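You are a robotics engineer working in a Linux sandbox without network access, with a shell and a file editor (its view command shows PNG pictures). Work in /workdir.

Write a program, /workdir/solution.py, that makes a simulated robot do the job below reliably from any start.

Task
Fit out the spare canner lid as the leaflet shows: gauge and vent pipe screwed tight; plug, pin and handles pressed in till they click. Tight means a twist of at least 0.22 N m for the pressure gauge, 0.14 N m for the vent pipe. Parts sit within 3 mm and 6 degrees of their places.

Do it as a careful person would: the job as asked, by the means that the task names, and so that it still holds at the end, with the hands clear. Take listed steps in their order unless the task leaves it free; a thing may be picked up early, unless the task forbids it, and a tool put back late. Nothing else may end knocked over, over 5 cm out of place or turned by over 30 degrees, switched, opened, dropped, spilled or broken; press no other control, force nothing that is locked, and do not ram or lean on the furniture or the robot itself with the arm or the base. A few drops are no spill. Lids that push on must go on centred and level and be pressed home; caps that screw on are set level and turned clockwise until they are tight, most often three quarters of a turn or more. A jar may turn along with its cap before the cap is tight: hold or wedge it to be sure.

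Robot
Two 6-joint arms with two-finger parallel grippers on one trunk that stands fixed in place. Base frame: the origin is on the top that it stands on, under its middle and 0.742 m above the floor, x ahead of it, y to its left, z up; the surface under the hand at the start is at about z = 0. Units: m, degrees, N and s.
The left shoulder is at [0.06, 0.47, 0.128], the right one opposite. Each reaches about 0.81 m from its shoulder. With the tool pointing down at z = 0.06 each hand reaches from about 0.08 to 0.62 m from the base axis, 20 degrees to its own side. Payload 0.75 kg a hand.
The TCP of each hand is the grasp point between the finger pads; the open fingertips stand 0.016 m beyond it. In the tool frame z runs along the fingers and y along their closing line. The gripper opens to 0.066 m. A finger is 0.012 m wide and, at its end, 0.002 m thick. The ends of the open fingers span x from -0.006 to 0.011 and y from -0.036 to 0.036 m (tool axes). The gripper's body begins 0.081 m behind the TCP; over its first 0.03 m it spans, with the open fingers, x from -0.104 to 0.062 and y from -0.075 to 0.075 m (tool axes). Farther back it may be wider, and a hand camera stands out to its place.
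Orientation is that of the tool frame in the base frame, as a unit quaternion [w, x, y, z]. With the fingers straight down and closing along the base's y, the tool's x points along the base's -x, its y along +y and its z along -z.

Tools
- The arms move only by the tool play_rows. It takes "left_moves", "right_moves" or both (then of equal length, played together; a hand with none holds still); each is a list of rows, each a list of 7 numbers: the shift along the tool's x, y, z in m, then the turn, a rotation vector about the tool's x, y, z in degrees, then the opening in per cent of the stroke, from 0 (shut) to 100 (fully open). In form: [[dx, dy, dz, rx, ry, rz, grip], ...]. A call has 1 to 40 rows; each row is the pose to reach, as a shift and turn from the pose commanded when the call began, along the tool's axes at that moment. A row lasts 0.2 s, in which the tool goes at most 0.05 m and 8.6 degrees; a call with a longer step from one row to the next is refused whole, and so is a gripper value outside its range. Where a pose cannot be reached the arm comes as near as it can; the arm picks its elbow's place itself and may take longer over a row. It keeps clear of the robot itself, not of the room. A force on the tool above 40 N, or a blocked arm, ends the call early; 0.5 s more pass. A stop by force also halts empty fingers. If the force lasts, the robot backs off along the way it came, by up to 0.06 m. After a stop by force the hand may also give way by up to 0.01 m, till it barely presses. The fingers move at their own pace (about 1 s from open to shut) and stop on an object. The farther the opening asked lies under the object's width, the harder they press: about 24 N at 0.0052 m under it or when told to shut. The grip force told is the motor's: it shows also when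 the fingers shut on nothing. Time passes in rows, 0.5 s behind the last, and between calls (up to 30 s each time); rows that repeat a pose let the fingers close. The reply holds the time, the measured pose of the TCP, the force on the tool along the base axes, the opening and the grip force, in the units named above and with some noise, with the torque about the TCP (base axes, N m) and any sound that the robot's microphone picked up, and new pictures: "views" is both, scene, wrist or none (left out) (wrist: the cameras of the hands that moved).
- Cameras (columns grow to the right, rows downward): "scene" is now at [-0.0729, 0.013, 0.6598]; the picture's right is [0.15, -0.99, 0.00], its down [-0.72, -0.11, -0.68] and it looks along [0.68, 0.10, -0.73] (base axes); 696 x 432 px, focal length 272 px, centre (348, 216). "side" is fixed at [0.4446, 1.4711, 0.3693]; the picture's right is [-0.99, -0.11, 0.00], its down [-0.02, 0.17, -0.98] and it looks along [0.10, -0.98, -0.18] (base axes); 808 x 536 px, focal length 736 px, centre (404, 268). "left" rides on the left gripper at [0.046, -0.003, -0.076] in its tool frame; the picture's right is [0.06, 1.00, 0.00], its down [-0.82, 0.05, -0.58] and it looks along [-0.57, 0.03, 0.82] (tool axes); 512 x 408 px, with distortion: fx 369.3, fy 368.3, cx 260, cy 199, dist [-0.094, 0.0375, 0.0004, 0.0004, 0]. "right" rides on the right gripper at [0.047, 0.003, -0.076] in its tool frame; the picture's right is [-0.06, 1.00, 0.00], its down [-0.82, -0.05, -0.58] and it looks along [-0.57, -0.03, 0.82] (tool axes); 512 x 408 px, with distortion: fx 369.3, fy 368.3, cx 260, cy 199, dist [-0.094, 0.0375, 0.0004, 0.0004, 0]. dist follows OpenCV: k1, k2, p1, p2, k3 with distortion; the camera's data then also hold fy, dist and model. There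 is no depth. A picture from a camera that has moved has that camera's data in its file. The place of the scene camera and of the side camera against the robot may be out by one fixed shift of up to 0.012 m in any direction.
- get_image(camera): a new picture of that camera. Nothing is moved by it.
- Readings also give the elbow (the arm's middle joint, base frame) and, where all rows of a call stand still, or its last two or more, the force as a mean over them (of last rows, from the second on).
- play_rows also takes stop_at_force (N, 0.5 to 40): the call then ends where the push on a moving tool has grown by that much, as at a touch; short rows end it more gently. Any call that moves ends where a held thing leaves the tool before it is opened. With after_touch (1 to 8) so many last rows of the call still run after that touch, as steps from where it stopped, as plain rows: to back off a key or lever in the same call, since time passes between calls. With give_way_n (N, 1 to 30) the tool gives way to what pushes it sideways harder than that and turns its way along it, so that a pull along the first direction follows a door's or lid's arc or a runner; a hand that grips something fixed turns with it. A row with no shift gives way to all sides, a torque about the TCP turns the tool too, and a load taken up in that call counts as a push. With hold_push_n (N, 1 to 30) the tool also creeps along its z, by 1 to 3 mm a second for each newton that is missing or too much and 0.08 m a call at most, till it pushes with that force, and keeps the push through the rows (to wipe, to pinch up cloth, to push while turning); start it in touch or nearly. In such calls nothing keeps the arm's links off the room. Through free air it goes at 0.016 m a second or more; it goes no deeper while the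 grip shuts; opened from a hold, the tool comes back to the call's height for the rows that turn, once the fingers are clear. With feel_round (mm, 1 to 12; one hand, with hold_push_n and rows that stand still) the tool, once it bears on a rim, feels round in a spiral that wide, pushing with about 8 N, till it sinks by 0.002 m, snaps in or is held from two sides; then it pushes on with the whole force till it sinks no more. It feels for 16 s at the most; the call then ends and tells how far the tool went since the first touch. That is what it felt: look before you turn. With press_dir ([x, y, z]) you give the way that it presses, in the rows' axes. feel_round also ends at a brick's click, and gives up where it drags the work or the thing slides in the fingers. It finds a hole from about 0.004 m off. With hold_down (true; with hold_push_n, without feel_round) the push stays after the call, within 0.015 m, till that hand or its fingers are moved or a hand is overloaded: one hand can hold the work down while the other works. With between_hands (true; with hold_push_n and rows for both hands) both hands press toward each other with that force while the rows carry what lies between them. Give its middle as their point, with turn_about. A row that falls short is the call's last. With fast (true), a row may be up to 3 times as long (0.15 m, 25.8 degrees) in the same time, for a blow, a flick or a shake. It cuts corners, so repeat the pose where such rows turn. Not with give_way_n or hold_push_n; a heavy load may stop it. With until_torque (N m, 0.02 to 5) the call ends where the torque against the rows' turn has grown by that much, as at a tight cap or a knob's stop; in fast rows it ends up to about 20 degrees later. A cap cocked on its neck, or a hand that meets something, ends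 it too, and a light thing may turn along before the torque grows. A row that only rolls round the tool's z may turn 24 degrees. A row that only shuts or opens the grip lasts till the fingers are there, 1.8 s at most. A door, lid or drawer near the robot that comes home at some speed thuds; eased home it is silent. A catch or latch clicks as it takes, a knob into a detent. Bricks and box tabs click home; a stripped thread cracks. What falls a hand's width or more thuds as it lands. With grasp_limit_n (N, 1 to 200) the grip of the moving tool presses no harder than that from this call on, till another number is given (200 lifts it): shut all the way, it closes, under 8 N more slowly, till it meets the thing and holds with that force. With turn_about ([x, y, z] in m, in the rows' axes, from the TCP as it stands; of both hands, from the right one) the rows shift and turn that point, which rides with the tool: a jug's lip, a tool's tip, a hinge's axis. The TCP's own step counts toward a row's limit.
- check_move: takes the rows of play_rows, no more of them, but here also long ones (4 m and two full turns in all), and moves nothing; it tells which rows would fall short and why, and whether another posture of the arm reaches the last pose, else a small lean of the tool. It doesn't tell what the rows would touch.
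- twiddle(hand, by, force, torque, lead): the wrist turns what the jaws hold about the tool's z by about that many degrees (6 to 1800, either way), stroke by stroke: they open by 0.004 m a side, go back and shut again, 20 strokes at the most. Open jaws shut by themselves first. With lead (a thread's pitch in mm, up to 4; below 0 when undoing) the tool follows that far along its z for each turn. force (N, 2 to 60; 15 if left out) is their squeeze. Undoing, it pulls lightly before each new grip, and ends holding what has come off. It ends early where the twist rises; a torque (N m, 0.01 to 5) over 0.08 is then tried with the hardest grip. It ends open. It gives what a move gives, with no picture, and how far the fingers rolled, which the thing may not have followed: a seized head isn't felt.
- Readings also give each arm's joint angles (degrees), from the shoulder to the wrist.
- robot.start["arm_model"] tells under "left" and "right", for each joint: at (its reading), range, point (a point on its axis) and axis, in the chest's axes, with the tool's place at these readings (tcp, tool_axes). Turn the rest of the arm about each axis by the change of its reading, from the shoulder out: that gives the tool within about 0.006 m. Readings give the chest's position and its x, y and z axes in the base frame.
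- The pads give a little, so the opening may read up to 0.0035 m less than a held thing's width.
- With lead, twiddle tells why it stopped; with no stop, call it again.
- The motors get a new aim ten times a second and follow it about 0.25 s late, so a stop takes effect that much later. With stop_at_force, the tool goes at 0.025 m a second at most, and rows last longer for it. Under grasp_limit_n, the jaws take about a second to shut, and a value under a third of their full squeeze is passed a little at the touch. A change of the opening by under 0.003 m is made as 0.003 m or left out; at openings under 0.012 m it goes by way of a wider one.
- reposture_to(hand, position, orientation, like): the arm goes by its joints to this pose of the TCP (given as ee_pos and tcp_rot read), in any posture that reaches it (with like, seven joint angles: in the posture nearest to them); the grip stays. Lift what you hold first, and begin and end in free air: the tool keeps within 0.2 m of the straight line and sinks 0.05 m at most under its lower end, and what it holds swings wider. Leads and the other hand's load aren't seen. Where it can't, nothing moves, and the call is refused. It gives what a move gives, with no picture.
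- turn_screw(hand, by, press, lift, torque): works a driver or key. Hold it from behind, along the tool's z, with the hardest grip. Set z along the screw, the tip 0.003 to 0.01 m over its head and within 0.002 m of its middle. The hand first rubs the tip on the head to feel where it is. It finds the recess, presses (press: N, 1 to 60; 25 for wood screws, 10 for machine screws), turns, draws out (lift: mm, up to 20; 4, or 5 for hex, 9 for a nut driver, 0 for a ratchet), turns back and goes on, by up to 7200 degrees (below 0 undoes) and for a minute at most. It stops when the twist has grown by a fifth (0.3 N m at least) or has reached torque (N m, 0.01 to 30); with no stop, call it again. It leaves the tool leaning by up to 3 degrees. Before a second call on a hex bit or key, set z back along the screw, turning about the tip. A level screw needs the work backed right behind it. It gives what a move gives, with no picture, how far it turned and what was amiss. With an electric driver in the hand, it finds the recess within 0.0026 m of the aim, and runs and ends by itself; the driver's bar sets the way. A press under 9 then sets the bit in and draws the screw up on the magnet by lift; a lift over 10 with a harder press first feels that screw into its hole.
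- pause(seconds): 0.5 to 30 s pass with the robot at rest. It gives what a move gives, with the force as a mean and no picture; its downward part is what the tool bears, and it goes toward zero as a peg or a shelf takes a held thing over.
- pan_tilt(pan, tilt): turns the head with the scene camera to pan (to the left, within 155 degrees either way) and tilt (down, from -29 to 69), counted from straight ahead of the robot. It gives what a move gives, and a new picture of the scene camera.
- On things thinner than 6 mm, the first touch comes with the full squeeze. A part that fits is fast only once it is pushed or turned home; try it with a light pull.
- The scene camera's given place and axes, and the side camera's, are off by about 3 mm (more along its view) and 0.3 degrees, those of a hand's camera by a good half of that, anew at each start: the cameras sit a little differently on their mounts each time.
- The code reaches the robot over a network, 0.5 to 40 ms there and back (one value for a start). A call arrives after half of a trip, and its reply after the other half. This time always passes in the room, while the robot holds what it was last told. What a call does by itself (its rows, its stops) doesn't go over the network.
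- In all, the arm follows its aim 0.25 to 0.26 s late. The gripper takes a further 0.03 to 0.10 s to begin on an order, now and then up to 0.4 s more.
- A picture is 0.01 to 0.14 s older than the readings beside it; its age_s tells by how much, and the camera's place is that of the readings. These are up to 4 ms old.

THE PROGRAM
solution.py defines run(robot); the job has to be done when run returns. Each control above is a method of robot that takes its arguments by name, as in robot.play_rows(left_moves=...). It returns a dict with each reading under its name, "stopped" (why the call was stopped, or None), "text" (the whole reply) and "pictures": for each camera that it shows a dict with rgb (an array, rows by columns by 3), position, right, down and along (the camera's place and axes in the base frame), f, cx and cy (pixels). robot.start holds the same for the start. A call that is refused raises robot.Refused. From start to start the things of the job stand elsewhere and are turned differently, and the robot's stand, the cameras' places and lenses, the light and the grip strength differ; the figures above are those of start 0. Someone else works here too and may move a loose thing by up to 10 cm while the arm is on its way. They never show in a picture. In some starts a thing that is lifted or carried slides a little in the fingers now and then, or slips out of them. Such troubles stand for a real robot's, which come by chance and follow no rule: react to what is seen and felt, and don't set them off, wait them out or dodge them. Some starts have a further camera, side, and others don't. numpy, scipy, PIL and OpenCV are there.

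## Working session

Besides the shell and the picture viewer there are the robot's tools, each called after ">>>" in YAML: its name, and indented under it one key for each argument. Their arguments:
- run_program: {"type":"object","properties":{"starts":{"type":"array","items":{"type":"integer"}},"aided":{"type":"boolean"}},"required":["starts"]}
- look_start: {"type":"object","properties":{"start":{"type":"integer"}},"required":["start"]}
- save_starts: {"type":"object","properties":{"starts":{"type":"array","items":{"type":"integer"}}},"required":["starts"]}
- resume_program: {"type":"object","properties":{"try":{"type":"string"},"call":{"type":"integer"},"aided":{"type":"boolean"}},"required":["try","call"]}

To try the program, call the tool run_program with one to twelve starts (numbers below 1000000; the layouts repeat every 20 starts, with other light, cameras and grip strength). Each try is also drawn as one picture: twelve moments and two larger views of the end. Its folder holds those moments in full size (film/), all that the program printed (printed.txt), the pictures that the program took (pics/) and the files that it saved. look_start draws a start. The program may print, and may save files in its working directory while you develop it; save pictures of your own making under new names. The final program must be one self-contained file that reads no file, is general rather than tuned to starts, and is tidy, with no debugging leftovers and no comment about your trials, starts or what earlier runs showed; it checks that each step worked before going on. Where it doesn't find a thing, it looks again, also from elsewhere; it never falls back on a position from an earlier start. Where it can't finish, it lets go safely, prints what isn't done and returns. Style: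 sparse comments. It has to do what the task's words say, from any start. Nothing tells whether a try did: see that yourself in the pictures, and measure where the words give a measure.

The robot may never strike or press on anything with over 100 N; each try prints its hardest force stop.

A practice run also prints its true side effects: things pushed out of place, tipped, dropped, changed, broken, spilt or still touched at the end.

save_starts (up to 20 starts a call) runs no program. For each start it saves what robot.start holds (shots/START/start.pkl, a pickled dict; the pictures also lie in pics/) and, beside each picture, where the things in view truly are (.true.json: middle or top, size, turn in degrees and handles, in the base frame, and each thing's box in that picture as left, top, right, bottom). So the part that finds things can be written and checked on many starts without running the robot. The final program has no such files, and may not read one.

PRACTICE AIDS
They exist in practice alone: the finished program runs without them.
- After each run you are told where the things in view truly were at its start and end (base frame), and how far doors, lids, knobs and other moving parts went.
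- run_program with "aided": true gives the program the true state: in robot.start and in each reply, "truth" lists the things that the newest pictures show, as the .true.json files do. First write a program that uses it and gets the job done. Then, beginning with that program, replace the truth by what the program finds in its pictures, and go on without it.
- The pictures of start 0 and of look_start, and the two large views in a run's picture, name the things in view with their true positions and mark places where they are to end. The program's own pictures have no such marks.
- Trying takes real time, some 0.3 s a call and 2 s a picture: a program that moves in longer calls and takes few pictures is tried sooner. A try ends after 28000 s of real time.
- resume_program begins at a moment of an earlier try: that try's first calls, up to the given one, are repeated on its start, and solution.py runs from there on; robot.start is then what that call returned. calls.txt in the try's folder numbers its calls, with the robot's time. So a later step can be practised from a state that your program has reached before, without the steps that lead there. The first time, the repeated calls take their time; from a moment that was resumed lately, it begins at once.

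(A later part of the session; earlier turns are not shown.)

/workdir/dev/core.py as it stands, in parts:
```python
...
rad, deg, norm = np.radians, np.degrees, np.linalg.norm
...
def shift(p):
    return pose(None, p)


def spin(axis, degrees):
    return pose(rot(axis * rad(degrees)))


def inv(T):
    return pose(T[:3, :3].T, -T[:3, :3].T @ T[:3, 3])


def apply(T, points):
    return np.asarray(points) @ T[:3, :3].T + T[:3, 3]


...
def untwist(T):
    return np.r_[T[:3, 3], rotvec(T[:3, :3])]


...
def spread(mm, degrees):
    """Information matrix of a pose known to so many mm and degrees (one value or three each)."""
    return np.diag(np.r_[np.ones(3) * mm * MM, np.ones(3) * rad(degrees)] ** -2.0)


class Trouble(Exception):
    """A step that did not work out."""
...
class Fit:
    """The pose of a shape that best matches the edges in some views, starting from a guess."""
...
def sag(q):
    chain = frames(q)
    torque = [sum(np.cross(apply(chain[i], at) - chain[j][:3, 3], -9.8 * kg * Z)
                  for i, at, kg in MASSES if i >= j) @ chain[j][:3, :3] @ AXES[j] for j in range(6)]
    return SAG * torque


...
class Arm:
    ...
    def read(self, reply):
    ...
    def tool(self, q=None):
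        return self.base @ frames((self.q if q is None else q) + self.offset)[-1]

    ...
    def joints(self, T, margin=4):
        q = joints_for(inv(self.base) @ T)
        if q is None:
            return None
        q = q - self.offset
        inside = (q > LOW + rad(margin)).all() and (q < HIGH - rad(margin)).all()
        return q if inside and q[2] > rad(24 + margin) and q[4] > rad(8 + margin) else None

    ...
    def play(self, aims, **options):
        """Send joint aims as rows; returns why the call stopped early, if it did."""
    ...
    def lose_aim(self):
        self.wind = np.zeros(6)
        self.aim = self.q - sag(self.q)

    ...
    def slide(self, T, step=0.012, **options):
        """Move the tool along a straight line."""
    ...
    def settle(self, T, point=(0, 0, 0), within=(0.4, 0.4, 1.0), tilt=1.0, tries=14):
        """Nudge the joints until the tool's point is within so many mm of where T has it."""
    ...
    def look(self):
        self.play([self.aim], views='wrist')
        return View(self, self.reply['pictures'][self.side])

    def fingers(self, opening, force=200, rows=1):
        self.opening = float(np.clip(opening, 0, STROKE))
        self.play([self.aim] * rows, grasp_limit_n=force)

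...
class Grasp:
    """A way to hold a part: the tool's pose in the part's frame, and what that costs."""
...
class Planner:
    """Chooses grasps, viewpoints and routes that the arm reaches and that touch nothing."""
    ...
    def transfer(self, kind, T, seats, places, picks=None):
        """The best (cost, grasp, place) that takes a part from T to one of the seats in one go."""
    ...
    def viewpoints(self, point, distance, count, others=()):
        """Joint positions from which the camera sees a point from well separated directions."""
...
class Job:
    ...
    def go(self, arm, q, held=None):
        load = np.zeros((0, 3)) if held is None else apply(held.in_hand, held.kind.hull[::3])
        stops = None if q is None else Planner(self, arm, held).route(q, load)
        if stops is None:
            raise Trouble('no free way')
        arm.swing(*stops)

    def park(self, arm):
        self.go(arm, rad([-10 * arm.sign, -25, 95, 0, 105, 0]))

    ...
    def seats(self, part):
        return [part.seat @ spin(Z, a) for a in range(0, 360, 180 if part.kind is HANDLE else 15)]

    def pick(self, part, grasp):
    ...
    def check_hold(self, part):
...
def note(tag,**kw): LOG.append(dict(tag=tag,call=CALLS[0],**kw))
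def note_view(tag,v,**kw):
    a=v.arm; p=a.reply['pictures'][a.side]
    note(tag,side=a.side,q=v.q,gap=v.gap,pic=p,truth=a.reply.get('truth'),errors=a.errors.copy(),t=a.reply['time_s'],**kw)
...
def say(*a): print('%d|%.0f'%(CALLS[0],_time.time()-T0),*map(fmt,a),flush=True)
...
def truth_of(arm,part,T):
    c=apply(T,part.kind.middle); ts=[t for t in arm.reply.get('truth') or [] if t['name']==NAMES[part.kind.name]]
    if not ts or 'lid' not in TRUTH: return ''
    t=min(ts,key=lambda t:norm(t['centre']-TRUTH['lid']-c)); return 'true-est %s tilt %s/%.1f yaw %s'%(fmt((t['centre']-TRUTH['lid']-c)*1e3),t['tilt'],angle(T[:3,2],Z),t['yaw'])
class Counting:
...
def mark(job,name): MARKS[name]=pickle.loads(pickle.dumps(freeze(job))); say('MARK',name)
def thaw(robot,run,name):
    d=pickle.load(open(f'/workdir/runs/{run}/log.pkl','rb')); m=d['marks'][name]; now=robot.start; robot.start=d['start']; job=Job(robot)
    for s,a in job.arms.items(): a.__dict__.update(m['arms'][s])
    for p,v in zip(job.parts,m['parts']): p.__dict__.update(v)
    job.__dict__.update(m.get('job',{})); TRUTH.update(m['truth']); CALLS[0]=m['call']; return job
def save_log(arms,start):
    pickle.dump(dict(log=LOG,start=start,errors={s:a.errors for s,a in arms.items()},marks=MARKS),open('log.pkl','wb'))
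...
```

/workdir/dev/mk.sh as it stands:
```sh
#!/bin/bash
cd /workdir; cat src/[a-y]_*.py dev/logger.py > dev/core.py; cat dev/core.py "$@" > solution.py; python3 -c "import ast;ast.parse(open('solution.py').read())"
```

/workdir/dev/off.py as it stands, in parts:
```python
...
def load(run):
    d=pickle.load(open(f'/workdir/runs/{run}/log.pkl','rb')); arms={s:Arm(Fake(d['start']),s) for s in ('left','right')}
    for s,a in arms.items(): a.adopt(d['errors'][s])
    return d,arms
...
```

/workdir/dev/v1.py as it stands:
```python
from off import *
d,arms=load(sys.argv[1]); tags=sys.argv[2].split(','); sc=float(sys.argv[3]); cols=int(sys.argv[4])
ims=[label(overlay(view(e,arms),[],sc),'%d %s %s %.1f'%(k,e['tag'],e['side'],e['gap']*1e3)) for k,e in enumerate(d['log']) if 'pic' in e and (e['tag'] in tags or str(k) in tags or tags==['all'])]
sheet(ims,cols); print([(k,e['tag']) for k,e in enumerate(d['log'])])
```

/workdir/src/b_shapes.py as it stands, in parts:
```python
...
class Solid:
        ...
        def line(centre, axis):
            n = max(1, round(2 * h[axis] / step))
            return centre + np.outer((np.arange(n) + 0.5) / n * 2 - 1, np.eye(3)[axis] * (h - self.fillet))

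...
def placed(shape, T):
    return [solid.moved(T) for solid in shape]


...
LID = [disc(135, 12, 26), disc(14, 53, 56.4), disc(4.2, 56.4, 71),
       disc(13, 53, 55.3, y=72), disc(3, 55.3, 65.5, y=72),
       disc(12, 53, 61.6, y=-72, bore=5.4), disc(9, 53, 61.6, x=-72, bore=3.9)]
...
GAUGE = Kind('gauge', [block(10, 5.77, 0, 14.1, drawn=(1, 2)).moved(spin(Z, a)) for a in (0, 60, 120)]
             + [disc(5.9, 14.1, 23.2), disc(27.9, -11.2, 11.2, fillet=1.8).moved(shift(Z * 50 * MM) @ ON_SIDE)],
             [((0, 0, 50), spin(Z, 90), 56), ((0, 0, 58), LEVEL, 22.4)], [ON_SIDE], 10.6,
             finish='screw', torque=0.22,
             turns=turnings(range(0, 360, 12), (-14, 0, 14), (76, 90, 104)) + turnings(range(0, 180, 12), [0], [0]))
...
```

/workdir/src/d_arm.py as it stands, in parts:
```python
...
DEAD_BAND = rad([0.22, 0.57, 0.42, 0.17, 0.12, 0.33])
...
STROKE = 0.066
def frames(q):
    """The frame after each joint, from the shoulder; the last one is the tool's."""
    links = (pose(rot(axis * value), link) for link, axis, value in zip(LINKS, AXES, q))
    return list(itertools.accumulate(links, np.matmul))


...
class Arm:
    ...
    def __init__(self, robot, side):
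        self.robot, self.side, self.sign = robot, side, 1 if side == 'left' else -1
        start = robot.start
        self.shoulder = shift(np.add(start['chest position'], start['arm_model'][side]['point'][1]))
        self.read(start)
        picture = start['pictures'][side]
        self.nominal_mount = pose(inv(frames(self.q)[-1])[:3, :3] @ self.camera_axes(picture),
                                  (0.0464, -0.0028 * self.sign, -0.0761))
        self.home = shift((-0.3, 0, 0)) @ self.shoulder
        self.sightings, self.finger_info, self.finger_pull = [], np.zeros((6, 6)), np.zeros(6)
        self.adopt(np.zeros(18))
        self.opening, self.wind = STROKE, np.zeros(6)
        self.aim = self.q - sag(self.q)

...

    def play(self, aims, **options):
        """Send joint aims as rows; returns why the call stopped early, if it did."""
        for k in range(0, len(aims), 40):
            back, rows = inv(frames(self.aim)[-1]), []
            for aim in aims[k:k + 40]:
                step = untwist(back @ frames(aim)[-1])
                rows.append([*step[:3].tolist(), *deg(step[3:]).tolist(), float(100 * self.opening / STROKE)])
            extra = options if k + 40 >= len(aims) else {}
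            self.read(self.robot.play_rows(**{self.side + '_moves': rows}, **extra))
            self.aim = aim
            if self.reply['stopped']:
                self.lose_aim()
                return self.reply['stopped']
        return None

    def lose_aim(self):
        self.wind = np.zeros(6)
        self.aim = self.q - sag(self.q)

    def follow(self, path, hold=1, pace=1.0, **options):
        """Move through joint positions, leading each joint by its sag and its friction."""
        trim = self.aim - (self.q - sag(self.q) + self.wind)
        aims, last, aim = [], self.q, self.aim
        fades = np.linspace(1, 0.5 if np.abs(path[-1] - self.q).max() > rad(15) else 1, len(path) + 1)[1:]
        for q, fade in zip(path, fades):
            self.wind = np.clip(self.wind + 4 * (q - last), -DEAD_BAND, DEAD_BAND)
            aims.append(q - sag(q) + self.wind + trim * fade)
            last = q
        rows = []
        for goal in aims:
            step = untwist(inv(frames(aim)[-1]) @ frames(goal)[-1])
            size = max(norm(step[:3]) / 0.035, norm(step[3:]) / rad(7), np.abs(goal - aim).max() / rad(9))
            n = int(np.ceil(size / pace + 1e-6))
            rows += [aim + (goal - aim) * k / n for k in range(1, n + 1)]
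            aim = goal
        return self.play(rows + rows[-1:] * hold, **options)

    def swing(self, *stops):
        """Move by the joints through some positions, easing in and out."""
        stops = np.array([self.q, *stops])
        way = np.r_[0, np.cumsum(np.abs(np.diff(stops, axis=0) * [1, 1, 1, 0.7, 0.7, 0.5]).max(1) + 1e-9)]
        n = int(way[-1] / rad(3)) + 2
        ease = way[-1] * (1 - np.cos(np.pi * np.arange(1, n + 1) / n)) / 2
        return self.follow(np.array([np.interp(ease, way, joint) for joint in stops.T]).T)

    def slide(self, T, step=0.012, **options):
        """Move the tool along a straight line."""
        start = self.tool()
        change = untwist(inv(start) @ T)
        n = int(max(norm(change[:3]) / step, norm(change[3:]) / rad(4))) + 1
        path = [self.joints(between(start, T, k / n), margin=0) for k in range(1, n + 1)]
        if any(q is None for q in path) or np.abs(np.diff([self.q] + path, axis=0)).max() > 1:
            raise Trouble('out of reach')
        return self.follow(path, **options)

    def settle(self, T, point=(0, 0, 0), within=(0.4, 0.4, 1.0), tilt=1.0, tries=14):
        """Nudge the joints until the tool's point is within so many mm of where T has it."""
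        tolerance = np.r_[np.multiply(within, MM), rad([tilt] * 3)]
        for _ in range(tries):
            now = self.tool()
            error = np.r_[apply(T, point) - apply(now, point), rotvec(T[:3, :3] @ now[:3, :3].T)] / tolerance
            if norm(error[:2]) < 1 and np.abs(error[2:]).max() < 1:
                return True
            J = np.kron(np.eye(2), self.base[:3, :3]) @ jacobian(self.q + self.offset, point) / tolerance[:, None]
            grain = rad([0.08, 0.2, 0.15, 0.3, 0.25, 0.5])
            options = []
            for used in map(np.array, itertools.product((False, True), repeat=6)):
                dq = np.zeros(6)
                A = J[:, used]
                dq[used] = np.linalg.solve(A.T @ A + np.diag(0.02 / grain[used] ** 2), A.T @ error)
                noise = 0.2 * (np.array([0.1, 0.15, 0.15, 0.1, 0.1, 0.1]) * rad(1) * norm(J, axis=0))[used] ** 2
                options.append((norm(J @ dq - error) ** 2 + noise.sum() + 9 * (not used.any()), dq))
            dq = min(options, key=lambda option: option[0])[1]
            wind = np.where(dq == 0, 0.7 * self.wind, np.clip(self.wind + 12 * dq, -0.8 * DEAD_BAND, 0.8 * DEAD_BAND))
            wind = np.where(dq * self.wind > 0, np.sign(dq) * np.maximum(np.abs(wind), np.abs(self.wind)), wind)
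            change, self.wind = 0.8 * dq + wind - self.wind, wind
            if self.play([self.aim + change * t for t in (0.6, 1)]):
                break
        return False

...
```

```bash
cd /workdir && cat > dev/x.py <<'E'
def rd(a,tag=''):
    r=a.reply; s=a.side
    say('   ',tag,'F',np.array(r[s+'_contact_force']),'M',np.array(r[s+'_wrist_torque']),'gap %.1f grip %.1f'%(a.gap*1e3,r[s+'_grip_force']),'aim-q',deg(a.aim-a.q+sag(a.q)))
    note('rd',side=s,q=a.q.copy(),aim=a.aim.copy(),F=r[s+'_contact_force'],M=r[s+'_wrist_torque'])
def where(a,p,seat): return inv(seat)@a.tool()@p.in_hand
def hover(job,p):
    a=job.arms[p.side]; k=p.kind
    c,g,seat=Planner(job,a,p).transfer(k,p.T,job.seats(p),{}); say(k.name,'plan',c,g.key)
    if not hasattr(p,'views'): p.views=[]
    job.pick(p,g)
    job.go(a,a.joints(shift(Z*(k.entry+.02))@seat@inv(p.in_hand)),p)
    v=job.check_hold(p)
    f=Fit(LID,np.eye(4),[v],spread(1,.3),others=placed(k.shape,a.tool()@p.in_hand)); say('lid',f.quality,f.count,(apply(f.T,seat[:3,3])-seat[:3,3])*1e3)
    p.target=seat; p.opening=g.opening
    T=lambda h: shift(Z*h)@seat@inv(p.in_hand); tip=p.in_hand[:3,3]
    a.slide(T(k.entry+.004),step=.004); ok=a.settle(T(k.entry+.002),tip); say('settled',ok,where(a,p,seat)); rd(a)
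def lower(job,p,to,step=.002,each=.004):
    a=job.arms[p.side]; seat=p.target; T=lambda h: shift(Z*h)@seat@inv(p.in_hand)
    h=where(a,p,seat)[2,3]
    while h>to+1e-5:
        h=max(h-each,to); a.slide(T(h),step=step); say('  to %.1f'%(h*1e3),where(a,p,seat)); rd(a)
def peek(job,p,tag='peek'):
    a=job.arms['left' if p.side=='right' else 'right']; pt=p.seat[:3,3]+Z*.012
    qs=Planner(job,a).viewpoints(pt,.17,1)
    if qs: job.go(a,qs[0]); note_view(tag,a.look()); say('peek',truth_of(a,p,p.seat))
def letgo(job,p):
    a=job.arms[p.side]; p.T=a.tool()@p.in_hand; a.fingers(p.opening,rows=2); rd(a,'open'); a.slide(a.tool()@shift(-Z*.05),step=.005); v=a.look(); note_view('after',v)
    f=Fit(p.kind.shape,p.seat if p.kind.round else p.T,[v],spread(3,3)); say('after',f.quality,inv(p.seat)@f.T,truth_of(a,p,p.seat))
E
cat > dev/t3.py <<'E'
def run(robot):
    robot=Counting(robot); job=thaw(robot,'010_start4','examined')
    try: run2(robot,job)
    finally: save_log(job.arms,robot.start)
def run2(robot,job):
    p=job.parts[0]; hover(job,p); lower(job,p,.0025); letgo(job,p); mark(job,'washer')
    p=job.parts[1]; hover(job,p); mark(job,'gauge hover'); peek(job,p); lower(job,p,0,each=.003); peek(job,p); print(job.arms['right'].reply['text'])
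    mark(job,'gauge down')
E
dev/mk.sh dev/x.py dev/t3.py; tail -3 runs/010_start4/calls.txt | cut -c1-200
```

```text
99 348.7 s play_rows
100 360.0 s play_rows
101 361.5 s play_rows
```

>>> resume_program:
  try: "010_start4"
  call: 101
  aided: true

```text
start 4: the program ran to its end; ended at 449 s after 57 calls; force stops 0; side effects: cn gauge is still touched; picture: runs/011_start4/film.png
truly, at the start (base frame, m): gauge washer middle [0.395, -0.315, 0.022], turned -90.0 degrees; regulator weight middle [0.432, 0.265, 0.037], turned -94.0 degrees; weight ring middle [0.32, 0.23, 0.024], turned -90.0 degrees; weight ring middle [0.32, 0.315, 0.024], turned -90.0 degrees; pressure gauge middle [0.484, -0.172, 0.019], turned -128.0 degrees; vent pipe middle [0.107, 0.123, 0.01], turned -37.0 degrees; safety plug middle [0.442, -0.314, 0.022], turned -146.0 degrees; lock pin middle [0.321, -0.286, 0.02], turned 61.0 degrees; lid handle middle [0.18, 0.281, 0.023], turned 71.0 degrees; lid handle middle [0.185, -0.336, 0.023], turned -40.0 degrees; spare canner lid middle [0.295, -0.005, 0.042], turned -90.0 degrees; canner board middle [0.305, -0.005, 0.016], turned -90.0 degrees; canner leaflet middle [0.575, 0.215, 0.133], turned -90.0 degrees
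truly, at the end (base frame, m): gauge washer middle [0.294, -0.004, 0.058], turned -38.0 degrees; regulator weight middle [0.432, 0.265, 0.037], turned -94.0 degrees; weight ring middle [0.32, 0.23, 0.024], turned -90.0 degrees; weight ring middle [0.32, 0.315, 0.024], turned -90.0 degrees; pressure gauge middle [0.295, -0.005, 0.103], turned -120.0 degrees; vent pipe middle [0.107, 0.123, 0.01], turned -37.0 degrees; safety plug middle [0.442, -0.314, 0.022], turned -146.0 degrees; lock pin middle [0.323, -0.287, 0.02], turned -14.0 degrees; lid handle middle [0.18, 0.281, 0.023], turned 71.0 degrees; lid handle middle [0.185, -0.336, 0.023], turned -40.0 degrees; spare canner lid middle [0.295, -0.005, 0.042], turned -90.0 degrees; canner board middle [0.305, -0.005, 0.016], turned -90.0 degrees; canner leaflet middle [0.575, 0.215, 0.133], turned -90.0 degrees
 after 0.73 [-0.3 0.5 0.1 1.1 0.3 -0.0] true-est (0.00 1.00 -0.40) tilt 0/0.0 yaw -38.0
129|262 MARK washer
129|263 gauge plan 2.15 (0, -40, 6, 0)
132|269 pre 0.80 0.81 [0.5 -0.3 -0.5 -0.1 -0.3 0.1] [0.4 -0.2 -0.5 -0.0 -0.3 0.1]
143|277 grip True [-0.4 -0.2 0.3 -0.6 -0.2 -0.3] [-0.1 0.1 0.7 -0.6 -0.0 -0.3] 54.30 56.00 31.80
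145|281 held 0.74 184 [-0.4 0.1 -1.0 0.5 0.3 0.4] 54.30 true-est (-0.56 0.66 -0.30) tilt 79/78.9 yaw -128.0
147|288 held 0.79 184 [-0.0 -0.1 0.1 -0.3 0.0 -0.2] 54.30 true-est (-0.26 0.34 -0.67) tilt 1/0.4 yaw -120.0
147|288 lid 0.68 307 (0.65 -0.14 0.68)
149|290 settled True [-0.1 0.2 12.0 -0.1 -0.2 0.1]
149|290      F (1.40 0.70 0.40) M (-0.02 -0.07 -0.03) gap 54.3 grip 31.4 aim-q (0.16 0.51 0.15 0.33 0.41 -0.21)
149|290 MARK gauge hover
151|296 peek true-est (-1.00 0.00 10.66) tilt 0/0.0 yaw -120.0
152|297   to 9.0 [0.3 -0.4 9.9 0.0 -0.2 0.1]
152|297      F (2.70 3.90 0.30) M (-0.03 0.07 -0.06) gap 54.3 grip 31.6 aim-q (0.24 -0.16 0.71 0.26 -0.23 -0.52)
153|298   to 6.0 [-0.1 0.4 4.3 0.2 -0.1 -0.1]
153|298      F (4.70 4.70 0.80) M (-0.37 0.19 0.03) gap 54.3 grip 31.7 aim-q (-0.11 -0.34 0.67 0.63 -0.04 -0.64)
154|300   to 3.0 [-0.3 0.1 4.4 -0.1 0.0 -0.2]
154|300      F (4.50 5.90 0.50) M (-0.59 0.23 0.01) gap 54.3 grip 31.9 aim-q (-0.19 -0.20 0.80 0.47 -0.15 -0.81)
155|303   to 0.0 [-0.4 -0.1 4.3 -0.5 0.2 -0.3]
155|303      F (4.60 3.20 9.50) M (-0.43 0.30 0.04) gap 54.3 grip 31.5 aim-q (0.25 0.55 0.98 -0.35 -0.43 -1.03)
156|305   to 0.0 [-0.6 -0.2 4.1 -0.5 0.3 0.1]
156|305      F (3.60 2.30 10.40) M (-0.27 0.35 0.01) gap 54.3 grip 31.8 aim-q (0.60 0.69 1.33 -0.82 -0.85 -0.96)
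158|310 peek true-est (0.00 0.00 3.66) tilt 0/0.0 yaw -120.0
time_s: 446.6
left_ee_pos: [0.2516, 0.0608, 0.163]
left_tcp_rot: [0.123, 0.509, 0.85, -0.06]
left_contact_force: [-1.2, 3.3, -1.1]
left_wrist_torque: [0.1, 0.07, -0.09]
left_finger_gap: 0.066
left_grip_force: 0.0
left_joint angles: [66.0, 8.7, 0.0, 92.8, -2.8, 62.9, 5.1]
left_elbow: [0.1019, 0.3752, 0.4162]
right_ee_pos: [0.2986, -0.0067, 0.1099]
right_tcp_rot: [-0.302, 0.228, 0.921, 0.089]
right_contact_force: [3.6, 2.3, 10.4]
right_wrist_torque: [-0.27, 0.35, 0.01]
right_finger_gap: 0.0543
right_grip_force: 31.8
right_joint angles: [49.7, 38.5, 0.0, 62.3, 36.2, 87.2, 73.0]
right_elbow: [0.2111, -0.292, 0.326]
right joints allow a turn about the tool's z of: [100.0, -240.0]
chest position: [0.0, 0.0, 0.128]
chest axes: [[1.0, 0.0, 0.0001], [0.0, 1.0, 0.0], [-0.0001, 0.0, 1.0]]
158|310 MARK gauge down
```

```bash
cd /workdir && head -32 runs/011_start4/printed.txt; python3 dev/v1.py 011_start4 all 0.75 5
```

```text
101|218 washer plan 0.89 (0, 0, 4, 0)
104|223 pre 0.82 0.83 [-0.2 0.3 0.0 -0.5 0.7 -0.0] [-0.2 0.2 0.1 -1.0 1.3 -0.0]
111|230 grip True [0.3 -0.2 -0.4 -0.0 0.3 0.0] [0.8 -1.1 -0.3 0.3 0.4 0.4] 24.00 27.00 32.30
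113|234 held 0.89 162 [-0.5 -0.3 -0.4 -1.1 -0.3 -0.0] 24.00 true-est (0.36 0.74 -1.23) tilt 0/0.4 yaw -89.0
115|241 held 0.88 162 [-0.0 -0.1 0.2 -0.5 -0.3 0.0] 24.00 true-est (-0.18 0.12 -0.97) tilt 1/0.6 yaw -39.0
115|241 lid 0.66 317 (0.41 -0.35 0.41)
122|250 settled True [0.3 -0.2 16.3 0.1 -0.2 -0.1]
122|250      F (1.20 2.20 0.50) M (-0.07 -0.02 0.01) gap 24.0 grip 31.8 aim-q (0.07 0.06 0.37 0.15 -0.17 -0.22)
123|251   to 12.3 [-0.3 -0.5 10.8 -0.3 -0.1 0.1]
123|251      F (1.30 3.40 1.70) M (-0.05 0.08 0.00) gap 24.0 grip 32.5 aim-q (0.29 0.62 0.18 -0.08 0.32 0.13)
124|253   to 8.3 [-0.7 0.6 8.2 0.2 0.2 -0.4]
124|253      F (-0.90 -6.00 -0.20) M (0.09 -0.07 0.12) gap 24.0 grip 32.4 aim-q (0.29 0.64 -0.10 0.29 0.28 0.02)
125|255   to 4.3 [0.4 -0.5 4.9 0.2 0.1 0.3]
125|255      F (0.30 -1.00 1.70) M (-0.07 0.02 -0.06) gap 24.0 grip 32.2 aim-q (0.29 0.38 0.75 0.30 -0.38 -0.28)
126|258   to 2.5 [0.6 -0.1 2.3 -0.2 -0.1 -0.3]
126|258      F (3.30 7.20 4.80) M (-0.09 0.15 0.03) gap 24.0 grip 32.4 aim-q (0.23 -0.32 0.63 0.20 -0.14 -0.04)
127|259     open F (0.90 1.60 -0.30) M (0.02 -0.07 0.08) gap 40.9 grip 0.1 aim-q (0.23 -0.30 0.61 0.04 -0.20 -0.01)
129|262 after 0.73 [-0.3 0.5 0.1 1.1 0.3 -0.0] true-est (0.00 1.00 -0.40) tilt 0/0.0 yaw -38.0
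129|262 MARK washer
129|263 gauge plan 2.15 (0, -40, 6, 0)
132|269 pre 0.80 0.81 [0.5 -0.3 -0.5 -0.1 -0.3 0.1] [0.4 -0.2 -0.5 -0.0 -0.3 0.1]
143|277 grip True [-0.4 -0.2 0.3 -0.6 -0.2 -0.3] [-0.1 0.1 0.7 -0.6 -0.0 -0.3] 54.30 56.00 31.80
145|281 held 0.74 184 [-0.4 0.1 -1.0 0.5 0.3 0.4] 54.30 true-est (-0.56 0.66 -0.30) tilt 79/78.9 yaw -128.0
147|288 held 0.79 184 [-0.0 -0.1 0.1 -0.3 0.0 -0.2] 54.30 true-est (-0.26 0.34 -0.67) tilt 1/0.4 yaw -120.0
147|288 lid 0.68 307 (0.65 -0.14 0.68)
149|290 settled True [-0.1 0.2 12.0 -0.1 -0.2 0.1]
149|290      F (1.40 0.70 0.40) M (-0.02 -0.07 -0.03) gap 54.3 grip 31.4 aim-q (0.16 0.51 0.15 0.33 0.41 -0.21)
149|290 MARK gauge hover
151|296 peek true-est (-1.00 0.00 10.66) tilt 0/0.0 yaw -120.0
152|297   to 9.0 [0.3 -0.4 9.9 0.0 -0.2 0.1]
152|297      F (2.70 3.90 0.30) M (-0.03 0.07 -0.06) gap 54.3 grip 31.6 aim-q (0.24 -0.16 0.71 0.26 -0.23 -0.52)
153|298   to 6.0 [-0.1 0.4 4.3 0.2 -0.1 -0.1]
[(0, 'pre'), (1, 'held'), (2, 'held'), (3, 'rd'), (4, 'rd'), (5, 'rd'), (6, 'rd'), (7, 'rd'), (8, 'rd'), (9, 'after'), (10, 'pre'), (11, 'held'), (12, 'held'), (13, 'rd'), (14, 'peek'), (15, 'rd'), (16, 'rd'), (17, 'rd'), (18, 'rd'), (19, 'rd'), (20, 'peek')]
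```

View /workdir/view/a.png

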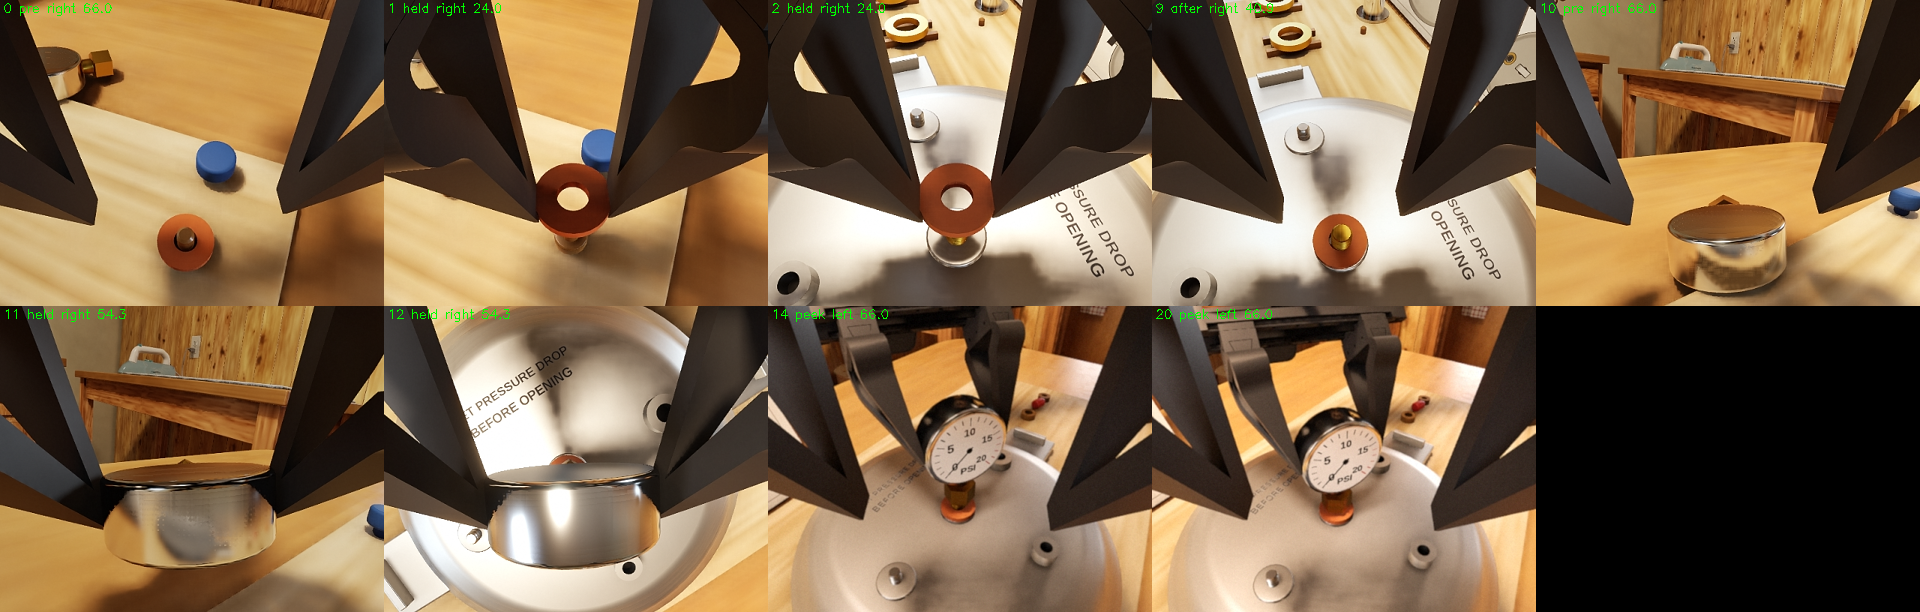

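```bash
cd /workdir && cat > dev/t4.py <<'E'
def run(robot):
    robot=Counting(robot); job=thaw(robot,'011_start4','gauge down')
    try: run2(robot,job)
    finally: save_log(job.arms,robot.start)
def run2(robot,job):
    p=job.parts[1]; a=job.arms['right']; L=job.arms['left']
    a.wind=np.zeros(6); a.play([(a.aim+a.q-sag(a.q))/2,a.q-sag(a.q)]); rd(a,'relaxed'); say(where(a,p,p.target))
    letgo(job,p); v=L.look(); note_view('peek',v); f=Fit(GAUGE.shape,p.T,[v],spread(2,3)); say('stands',f.quality,inv(p.target)@f.T,truth_of(L,p,f.T))
    yaw=deg(np.arctan2(f.T[1,0],f.T[0,0])); p.T=shift(Z*.004)@p.seat@spin(Z,yaw)
    gs=[Grasp(GAUGE,1,az,0,13) for az in (0,180)]; say([deg(a.joints(p.T@g.T)) for g in gs])
    g=min(gs,key=lambda g:a.joints(p.T@g.T)[5]); at=p.T@g.T
    job.go(a,a.joints(shift(Z*.04)@at)); a.fingers(.04); a.slide(shift(Z*.005)@at,step=.006); a.settle(at); a.fingers(0,rows=2); rd(a,'gripped')
    mark(job,'gauge gripped'); t0=a.tool()
    for k in range(14):
        aims=[a.aim+rad([0,0,0,0,0,7*j]) for j in (1,2,3,3)]
        if aims[-1][5]>rad(172): break
        a.play(aims,until_torque=.3,**({'views':'scene'} if k%4==3 else {})); say(k,deg(a.q[5]),inv(t0)@a.tool(),truth_of(a,p,p.seat)); rd(a)
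        if a.reply['stopped']: print(a.reply['text']); break
    v=L.look(); note_view('peek',v); say(truth_of(L,p,p.seat))
    mark(job,'turned')
E
dev/mk.sh dev/x.py dev/t4.py; tail -2 runs/011_start4/calls.txt
```

```text
157 447.8 s play_rows
158 448.6 s play_rows
```

>>> resume_program:
  try: "011_start4"
  call: 158
  aided: true

```text
start 4: the program crashed; ended at 455 s after 5 calls; force stops 0; side effects: none; picture: runs/012_start4/film.png
truly, at the start (base frame, m): gauge washer middle [0.395, -0.315, 0.022], turned -90.0 degrees; regulator weight middle [0.432, 0.265, 0.037], turned -94.0 degrees; weight ring middle [0.32, 0.23, 0.024], turned -90.0 degrees; weight ring middle [0.32, 0.315, 0.024], turned -90.0 degrees; pressure gauge middle [0.484, -0.172, 0.019], turned -128.0 degrees; vent pipe middle [0.107, 0.123, 0.01], turned -37.0 degrees; safety plug middle [0.442, -0.314, 0.022], turned -146.0 degrees; lock pin middle [0.321, -0.286, 0.02], turned 61.0 degrees; lid handle middle [0.18, 0.281, 0.023], turned 71.0 degrees; lid handle middle [0.185, -0.336, 0.023], turned -40.0 degrees; spare canner lid middle [0.295, -0.005, 0.042], turned -90.0 degrees; canner board middle [0.305, -0.005, 0.016], turned -90.0 degrees; canner leaflet middle [0.575, 0.215, 0.133], turned -90.0 degrees
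truly, at the end (base frame, m): gauge washer middle [0.294, -0.004, 0.058], turned -38.0 degrees; regulator weight middle [0.432, 0.265, 0.037], turned -94.0 degrees; weight ring middle [0.32, 0.23, 0.024], turned -90.0 degrees; weight ring middle [0.32, 0.315, 0.024], turned -90.0 degrees; pressure gauge middle [0.295, -0.005, 0.103], turned -120.0 degrees; vent pipe middle [0.107, 0.123, 0.01], turned -37.0 degrees; safety plug middle [0.442, -0.314, 0.022], turned -146.0 degrees; lock pin middle [0.323, -0.287, 0.02], turned -14.0 degrees; lid handle middle [0.18, 0.281, 0.023], turned 71.0 degrees; lid handle middle [0.185, -0.336, 0.023], turned -40.0 degrees; spare canner lid middle [0.295, -0.005, 0.042], turned -90.0 degrees; canner board middle [0.305, -0.005, 0.016], turned -90.0 degrees; canner leaflet middle [0.575, 0.215, 0.133], turned -90.0 degrees
159|91     relaxed F (-3.90 -3.10 -2.20) M (0.02 0.07 -0.04) gap 54.3 grip 31.4 aim-q (0.02 0.16 -0.28 -0.06 0.21 0.02)
159|91 [-0.5 -0.2 4.2 -0.5 0.4 -0.1]
160|92     open F (-2.40 -3.50 -1.20) M (0.03 -0.06 -0.06) gap 66.0 grip 0.1 aim-q (0.01 0.11 -0.16 0.00 0.03 0.04)
162|95 after 0.74 [-0.1 0.1 3.7 -0.4 -0.2 -119.4] true-est (0.00 0.00 3.66) tilt 0/0.0 yaw -120.0
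163|96 stands 0.60 [-0.1 0.9 3.9 -0.1 0.4 2.0] true-est (-0.73 0.55 -0.20) tilt 0/0.4 yaw -120.0
AttributeError: 'NoneType' object has no attribute 'degrees'

The above exception was the direct cause of the following exception:

Traceback (most recent call last):
  File "solution.py", line 1110, in run
    try: run2(robot,job)
         ~~~~^^^^^^^^^^^
  File "solution.py", line 1117, in run2
    gs=[Grasp(GAUGE,1,az,0,13) for az in (0,180)]; say([deg(a.joints(p.T@g.T)) for g in gs])
                                                        ~~~^^^^^^^^^^^^^^^^^^^
TypeError: loop of ufunc does not support argument 0 of type NoneType which has no callable degrees method
```

```bash
cd /workdir && python3 - <<'E'
p='dev/t4.py'; s=open(p).read()
s=s.replace("gs=[Grasp(GAUGE,1,az,0,13) for az in (0,180)]; say","gs=[Grasp(GAUGE,1,az,0,13) for az in (0,180)]; gs=[g for g in gs if a.joints(p.T@g.T) is not None]; say")
open(p,'w').write(s)
E
dev/mk.sh dev/x.py dev/t4.py; python3 -c "
import pickle;s=pickle.load(open('shots/4/start.pkl','rb'));print(s['arm_model']['right']['range'])"
```

```text
[[-175.0, 175.0], [-104.0, 70.0], [0.0, 0.0], [2.0, 178.0], [-175.0, 175.0], [-105.0, 126.0], [-175.0, 175.0]]
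```

>>> resume_program:
  try: "011_start4"
  call: 158
  aided: true

```text
start 4: the program crashed; ended at 460 s after 9 calls; force stops 0; side effects: none; picture: runs/013_start4/film.png
truly, at the start (base frame, m): gauge washer middle [0.395, -0.315, 0.022], turned -90.0 degrees; regulator weight middle [0.432, 0.265, 0.037], turned -94.0 degrees; weight ring middle [0.32, 0.23, 0.024], turned -90.0 degrees; weight ring middle [0.32, 0.315, 0.024], turned -90.0 degrees; pressure gauge middle [0.484, -0.172, 0.019], turned -128.0 degrees; vent pipe middle [0.107, 0.123, 0.01], turned -37.0 degrees; safety plug middle [0.442, -0.314, 0.022], turned -146.0 degrees; lock pin middle [0.321, -0.286, 0.02], turned 61.0 degrees; lid handle middle [0.18, 0.281, 0.023], turned 71.0 degrees; lid handle middle [0.185, -0.336, 0.023], turned -40.0 degrees; spare canner lid middle [0.295, -0.005, 0.042], turned -90.0 degrees; canner board middle [0.305, -0.005, 0.016], turned -90.0 degrees; canner leaflet middle [0.575, 0.215, 0.133], turned -90.0 degrees
truly, at the end (base frame, m): gauge washer middle [0.294, -0.004, 0.058], turned -38.0 degrees; regulator weight middle [0.432, 0.265, 0.037], turned -94.0 degrees; weight ring middle [0.32, 0.23, 0.024], turned -90.0 degrees; weight ring middle [0.32, 0.315, 0.024], turned -90.0 degrees; pressure gauge middle [0.295, -0.005, 0.103], turned -120.0 degrees; vent pipe middle [0.107, 0.123, 0.01], turned -37.0 degrees; safety plug middle [0.442, -0.314, 0.022], turned -146.0 degrees; lock pin middle [0.323, -0.287, 0.02], turned -14.0 degrees; lid handle middle [0.18, 0.281, 0.023], turned 71.0 degrees; lid handle middle [0.185, -0.336, 0.023], turned -40.0 degrees; spare canner lid middle [0.295, -0.005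, 0.042], turned -90.0 degrees; canner board middle [0.305, -0.005, 0.016], turned -90.0 degrees; canner leaflet middle [0.575, 0.215, 0.133], turned -90.0 degrees
159|3     relaxed F (-3.00 -3.00 -2.20) M (0.02 0.04 -0.05) gap 54.3 grip 31.3 aim-q (0.02 0.16 -0.28 -0.06 0.21 0.02)
159|3 [-0.5 -0.2 4.2 -0.5 0.4 -0.1]
160|4     open F (-2.80 -3.50 -1.70) M (0.10 -0.02 -0.04) gap 66.0 grip 0.1 aim-q (0.01 0.11 -0.16 0.00 0.03 0.04)
162|7 after 0.73 [-0.4 0.2 3.7 -0.5 -0.2 -119.5] true-est (0.00 0.00 3.66) tilt 0/0.0 yaw -120.0
163|8 stands 0.59 [0.1 1.5 3.1 -0.5 0.3 2.0] true-est (-1.43 1.21 0.60) tilt 0/0.6 yaw -120.0
163|8 [array([64.633, 35.483, 57.366, -3.215, 86.428,  0.674])]
Traceback (most recent call last):
  File "solution.py", line 1110, in run
    try: run2(robot,job)
         ~~~~^^^^^^^^^^^
  File "solution.py", line 1119, in run2
    job.go(a,a.joints(shift(Z*.04)@at)); a.fingers(.04); a.slide(shift(Z*.005)@at,step=.006); a.settle(at); a.fingers(0,rows=2); rd(a,'gripped')
                                                                                              ~~~~~~~~^^^^
  File "solution.py", line 711, in settle
    if self.play([self.aim + change * t for t in (0.6, 1)]):
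       ~~~~~~~~~^^^^^^^^^^^^^^^^^^^^^^^^^^^^^^^^^^^^^^^^^^^
  File "solution.py", line 643, in play
    self.read(self.robot.play_rows(**{self.side + '_moves': rows}, **extra))
              ~~~~~~~~~~~~~~~~~~~~^^^^^^^^^^^^^^^^^^^^^^^^^^^^^^^^^^^^^^^^^
  File "solution.py", line 1052, in g
    CALLS[0]+=1; r=f(*a,**k)
                   ~^^^^^^^^
Refused: row 1 steps farther than a row can; nothing moved
```

```bash
cd /workdir && tail -9 runs/013_start4/calls.txt; ls runs/013_start4 runs/013_start4/film
```

```text
158 448.6 s play_rows
159 449.5 s play_rows
160 450.6 s play_rows
161 453.5 s play_rows
162 454.2 s play_rows
163 455.0 s play_rows
164 458.5 s play_rows
165 459.6 s play_rows
166 460.4 s play_rows
runs/013_start4:
calls.txt
film
film.png
log.pkl
pics
printed.txt
solution.py

runs/013_start4/film:
00_448s.png
01_448s.png
02_448s.png
03_448s.png
04_448s.png
05_448s.png
06_460s.png
07_460s.png
08_460s.png
09_460s.png
10_460s.png
11_460s.png
```

View /workdir/runs/013_start4/film.png

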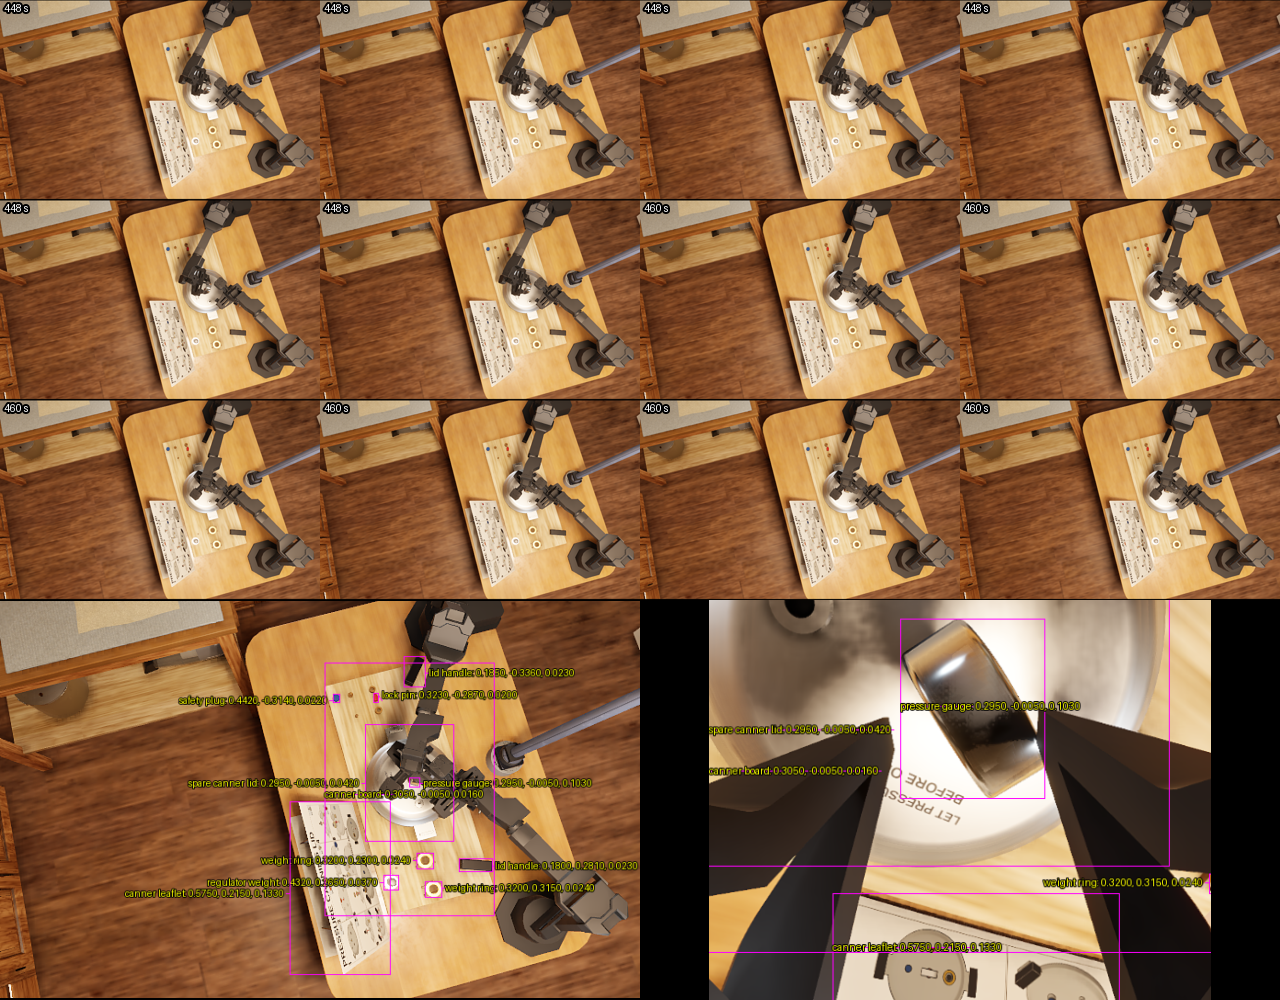

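```bash
cd /workdir && python3 - <<'E'
p='dev/t4.py'; s=open(p).read()
s=s.replace("job.go(a,a.joints(shift(Z*.04)@at)); a.fingers(.04);","job.go(a,a.joints(shift(Z*.04)@at)); print(a.reply['text']); a.lose_aim(); job.park(L); job.go(a,a.joints(shift(Z*.04)@at)); a.fingers(.04);")
s=s.replace("    v=L.look(); note_view('peek',v); say(truth_of(L,p,p.seat))\n","")
open(p,'w').write(s)
E
dev/mk.sh dev/x.py dev/t4.py
```

```text
(no output)
```

>>> resume_program:
  try: "011_start4"
  call: 158
  aided: true

```text
start 4: the program crashed; ended at 462 s after 11 calls; force stops 0; side effects: none; picture: runs/014_start4/film.png
truly, at the start (base frame, m): gauge washer middle [0.395, -0.315, 0.022], turned -90.0 degrees; regulator weight middle [0.432, 0.265, 0.037], turned -94.0 degrees; weight ring middle [0.32, 0.23, 0.024], turned -90.0 degrees; weight ring middle [0.32, 0.315, 0.024], turned -90.0 degrees; pressure gauge middle [0.484, -0.172, 0.019], turned -128.0 degrees; vent pipe middle [0.107, 0.123, 0.01], turned -37.0 degrees; safety plug middle [0.442, -0.314, 0.022], turned -146.0 degrees; lock pin middle [0.321, -0.286, 0.02], turned 61.0 degrees; lid handle middle [0.18, 0.281, 0.023], turned 71.0 degrees; lid handle middle [0.185, -0.336, 0.023], turned -40.0 degrees; spare canner lid middle [0.295, -0.005, 0.042], turned -90.0 degrees; canner board middle [0.305, -0.005, 0.016], turned -90.0 degrees; canner leaflet middle [0.575, 0.215, 0.133], turned -90.0 degrees
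truly, at the end (base frame, m): gauge washer middle [0.294, -0.004, 0.058], turned -38.0 degrees; regulator weight middle [0.432, 0.265, 0.037], turned -94.0 degrees; weight ring middle [0.32, 0.23, 0.024], turned -90.0 degrees; weight ring middle [0.32, 0.315, 0.024], turned -90.0 degrees; pressure gauge middle [0.295, -0.005, 0.103], turned -120.0 degrees; vent pipe middle [0.107, 0.123, 0.01], turned -37.0 degrees; safety plug middle [0.442, -0.314, 0.022], turned -146.0 degrees; lock pin middle [0.323, -0.287, 0.02], turned -14.0 degrees; lid handle middle [0.18, 0.281, 0.023], turned 71.0 degrees; lid handle middle [0.185, -0.336, 0.023], turned -40.0 degrees; spare canner lid middle [0.295, -0.005, 0.042], turned -90.0 degrees; canner board middle [0.305, -0.005, 0.016], turned -90.0 degrees; canner leaflet middle [0.575, 0.215, 0.133], turned -90.0 degrees
array([64.633, 35.483, 57.366, -3.215, 86.428,  0.635])]
time_s: 458.5
left_ee_pos: [0.2495, 0.0595, 0.166]
left_tcp_rot: [0.122, 0.51, 0.849, -0.067]
left_contact_force: [0.1, -1.2, -1.7]
left_wrist_torque: [-0.02, -0.05, 0.06]
left_finger_gap: 0.066
left_grip_force: 0.1
left_joint angles: [66.0, 8.4, 0.0, 92.8, -2.0, 62.9, 4.7]
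left_elbow: [0.102, 0.3759, 0.4161]
right_ee_pos: [0.3029, -0.0088, 0.1456]
right_tcp_rot: [-0.066, -0.304, 0.949, 0.044]
right_contact_force: [1.1, 2.8, -0.7]
right_wrist_torque: [-0.03, 0.05, -0.02]
right_finger_gap: 0.066
right_grip_force: 0.1
right_joint angles: [58.8, 37.3, 0.0, 50.3, 8.9, 94.8, 23.8]
right_elbow: [0.1791, -0.2739, 0.3301]
right hand out of reach, approached as far as the arm can: row 15 (row 15: the arm would meet the other arm; short by 0.002 m and 3.0 degrees)
right joints allow a turn about the tool's z of: [150.0, -190.0]
chest position: [0.0, 0.0, 0.128]
chest axes: [[1.0, 0.0, 0.0], [0.0, 1.0, 0.0], [0.0, 0.0, 1.0]]
Traceback (most recent call last):
  File "solution.py", line 1110, in run
    try: run2(robot,job)
         ~~~~^^^^^^^^^^^
  File "solution.py", line 1119, in run2
    job.go(a,a.joints(shift(Z*.04)@at)); print(a.reply['text']); a.lose_aim(); job.park(L); job.go(a,a.joints(shift(Z*.04)@at)); a.fingers(.04); a.slide(shift(Z*.005)@at,step=.006); a.settle(at); a.fingers(0,rows=2); rd(a,'gripped')
                                                                                                                                                                                      ~~~~~~~~^^^^
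  File "solution.py", line 711, in settle
    if self.play([self.aim + change * t for t in (0.6, 1)]):
       ~~~~~~~~~^^^^^^^^^^^^^^^^^^^^^^^^^^^^^^^^^^^^^^^^^^^
  File "solution.py", line 643, in play
    self.read(self.robot.play_rows(**{self.side + '_moves': rows}, **extra))
              ~~~~~~~~~~~~~~~~~~~~^^^^^^^^^^^^^^^^^^^^^^^^^^^^^^^^^^^^^^^^^
  File "solution.py", line 1052, in g
    CALLS[0]+=1; r=f(*a,**k)
                   ~^^^^^^^^
Refused: row 1 steps farther than a row can; nothing moved
```

```bash
cd /workdir && python3 - <<'E'
p='/workdir/src/d_arm.py'; s=open(p).read()
old=s[s.index("    def play(self"):s.index("    def swing(self")]
new='''    def play(self, aims, **options):
        """Send joint aims as rows; returns why the call stopped early, if it did."""
        steps, aim = [], self.aim
        for goal in aims:
            step = untwist(inv(frames(aim)[-1]) @ frames(goal)[-1])
            n = 1 + int(max(norm(step[:3]) / 0.035, norm(step[3:]) / rad(7.5), np.abs(goal - aim).max() / rad(9)))
            steps += list(np.linspace(aim, goal, n + 1)[1:])
            aim = goal
        for k in range(0, len(steps), 40):
            back = inv(frames(self.aim)[-1])
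            rows = [[*step[:3], *deg(step[3:]), 100 * self.opening / STROKE]
                    for step in (untwist(back @ frames(aim)[-1]) for aim in steps[k:k + 40])]
            self.read(self.robot.play_rows(**{self.side + '_moves': np.array(rows).tolist()}, **options))
            self.aim = steps[k:k + 40][-1]
            if 'out of reach' in self.reply['text']:
                self.lose_aim()
                raise Trouble('the arm fell short')
            if self.reply['stopped']:
                self.lose_aim()
                return self.reply['stopped']
        return None

    def lose_aim(self):
        self.wind, self.goal = np.zeros(6), self.q
        self.aim = self.q - sag(self.q) + self.trim

    def follow(self, path, touching=False, push=0.0):
        """Move through joint positions, leading each joint by its sag and its friction."""
        if not touching:
            self.goal, self.trim = self.q, self.aim - (self.q - sag(self.q) + self.wind)
        fading, aims = 0.5 ** (min(1, np.abs(path[-1] - self.goal).max()) / len(path)), []
        for q in path:
            self.wind = np.clip(self.wind + 4 * (q - self.goal), -DEAD_BAND, DEAD_BAND)
            self.goal, self.trim = q, self.trim * fading
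            aims.append(q - sag(q) + self.wind + self.trim + push)
        return self.play(aims + aims[-1:])

    def relax(self):
        """Stop pressing on whatever the hand touches."""
        self.wind, self.goal = np.zeros(6), self.q
        self.play(np.linspace(self.aim, self.q - sag(self.q) + self.trim, 4)[1:])

'''
s=s.replace(old,new)
s=s.replace("self.opening, self.wind = STROKE, np.zeros(6)\n        self.aim = self.q - sag(self.q)","self.opening, self.trim = STROKE, np.zeros(6)\n        self.lose_aim()")
s=s.replace('''    def slide(self, T, step=0.012, **options):
        """Move the tool along a straight line."""
        start = self.tool()''','''    def slide(self, T, step=0.012, touching=False):
        """Move the tool along a straight line."""
        start = self.tool(self.goal if touching else self.q)''').replace("return self.follow(path, **options)","return self.follow(path, touching)")
s=s.replace("            if norm(error[:2]) < 1 and np.abs(error[2:]).max() < 1:\n                return True","            self.goal, self.trim = self.q, self.aim - (self.q - sag(self.q) + self.wind)\n            if norm(error[:2]) < 1 and np.abs(error[2:]).max() < 1:\n                return True")
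s=s.replace("dq = min(options, key=lambda option: option[0])[1]","dq = np.clip(min(options, key=lambda option: option[0])[1], -0.03, 0.03)")
open(p,'w').write(s)
p='dev/t4.py'; s=open(p).read()
s=s.replace("job.go(a,a.joints(shift(Z*.04)@at)); print(a.reply['text']); a.lose_aim(); job.park(L);","job.park(L);")
s=s.replace("a.wind=np.zeros(6); a.play([(a.aim+a.q-sag(a.q))/2,a.q-sag(a.q)]);","a.relax();")
open(p,'w').write(s)
E
sed -i 's/a.slide(T(h),step=step)/a.slide(T(h),step=step,touching=True)/' dev/x.py; dev/mk.sh dev/x.py dev/t4.py
```

```text
(no output)
```

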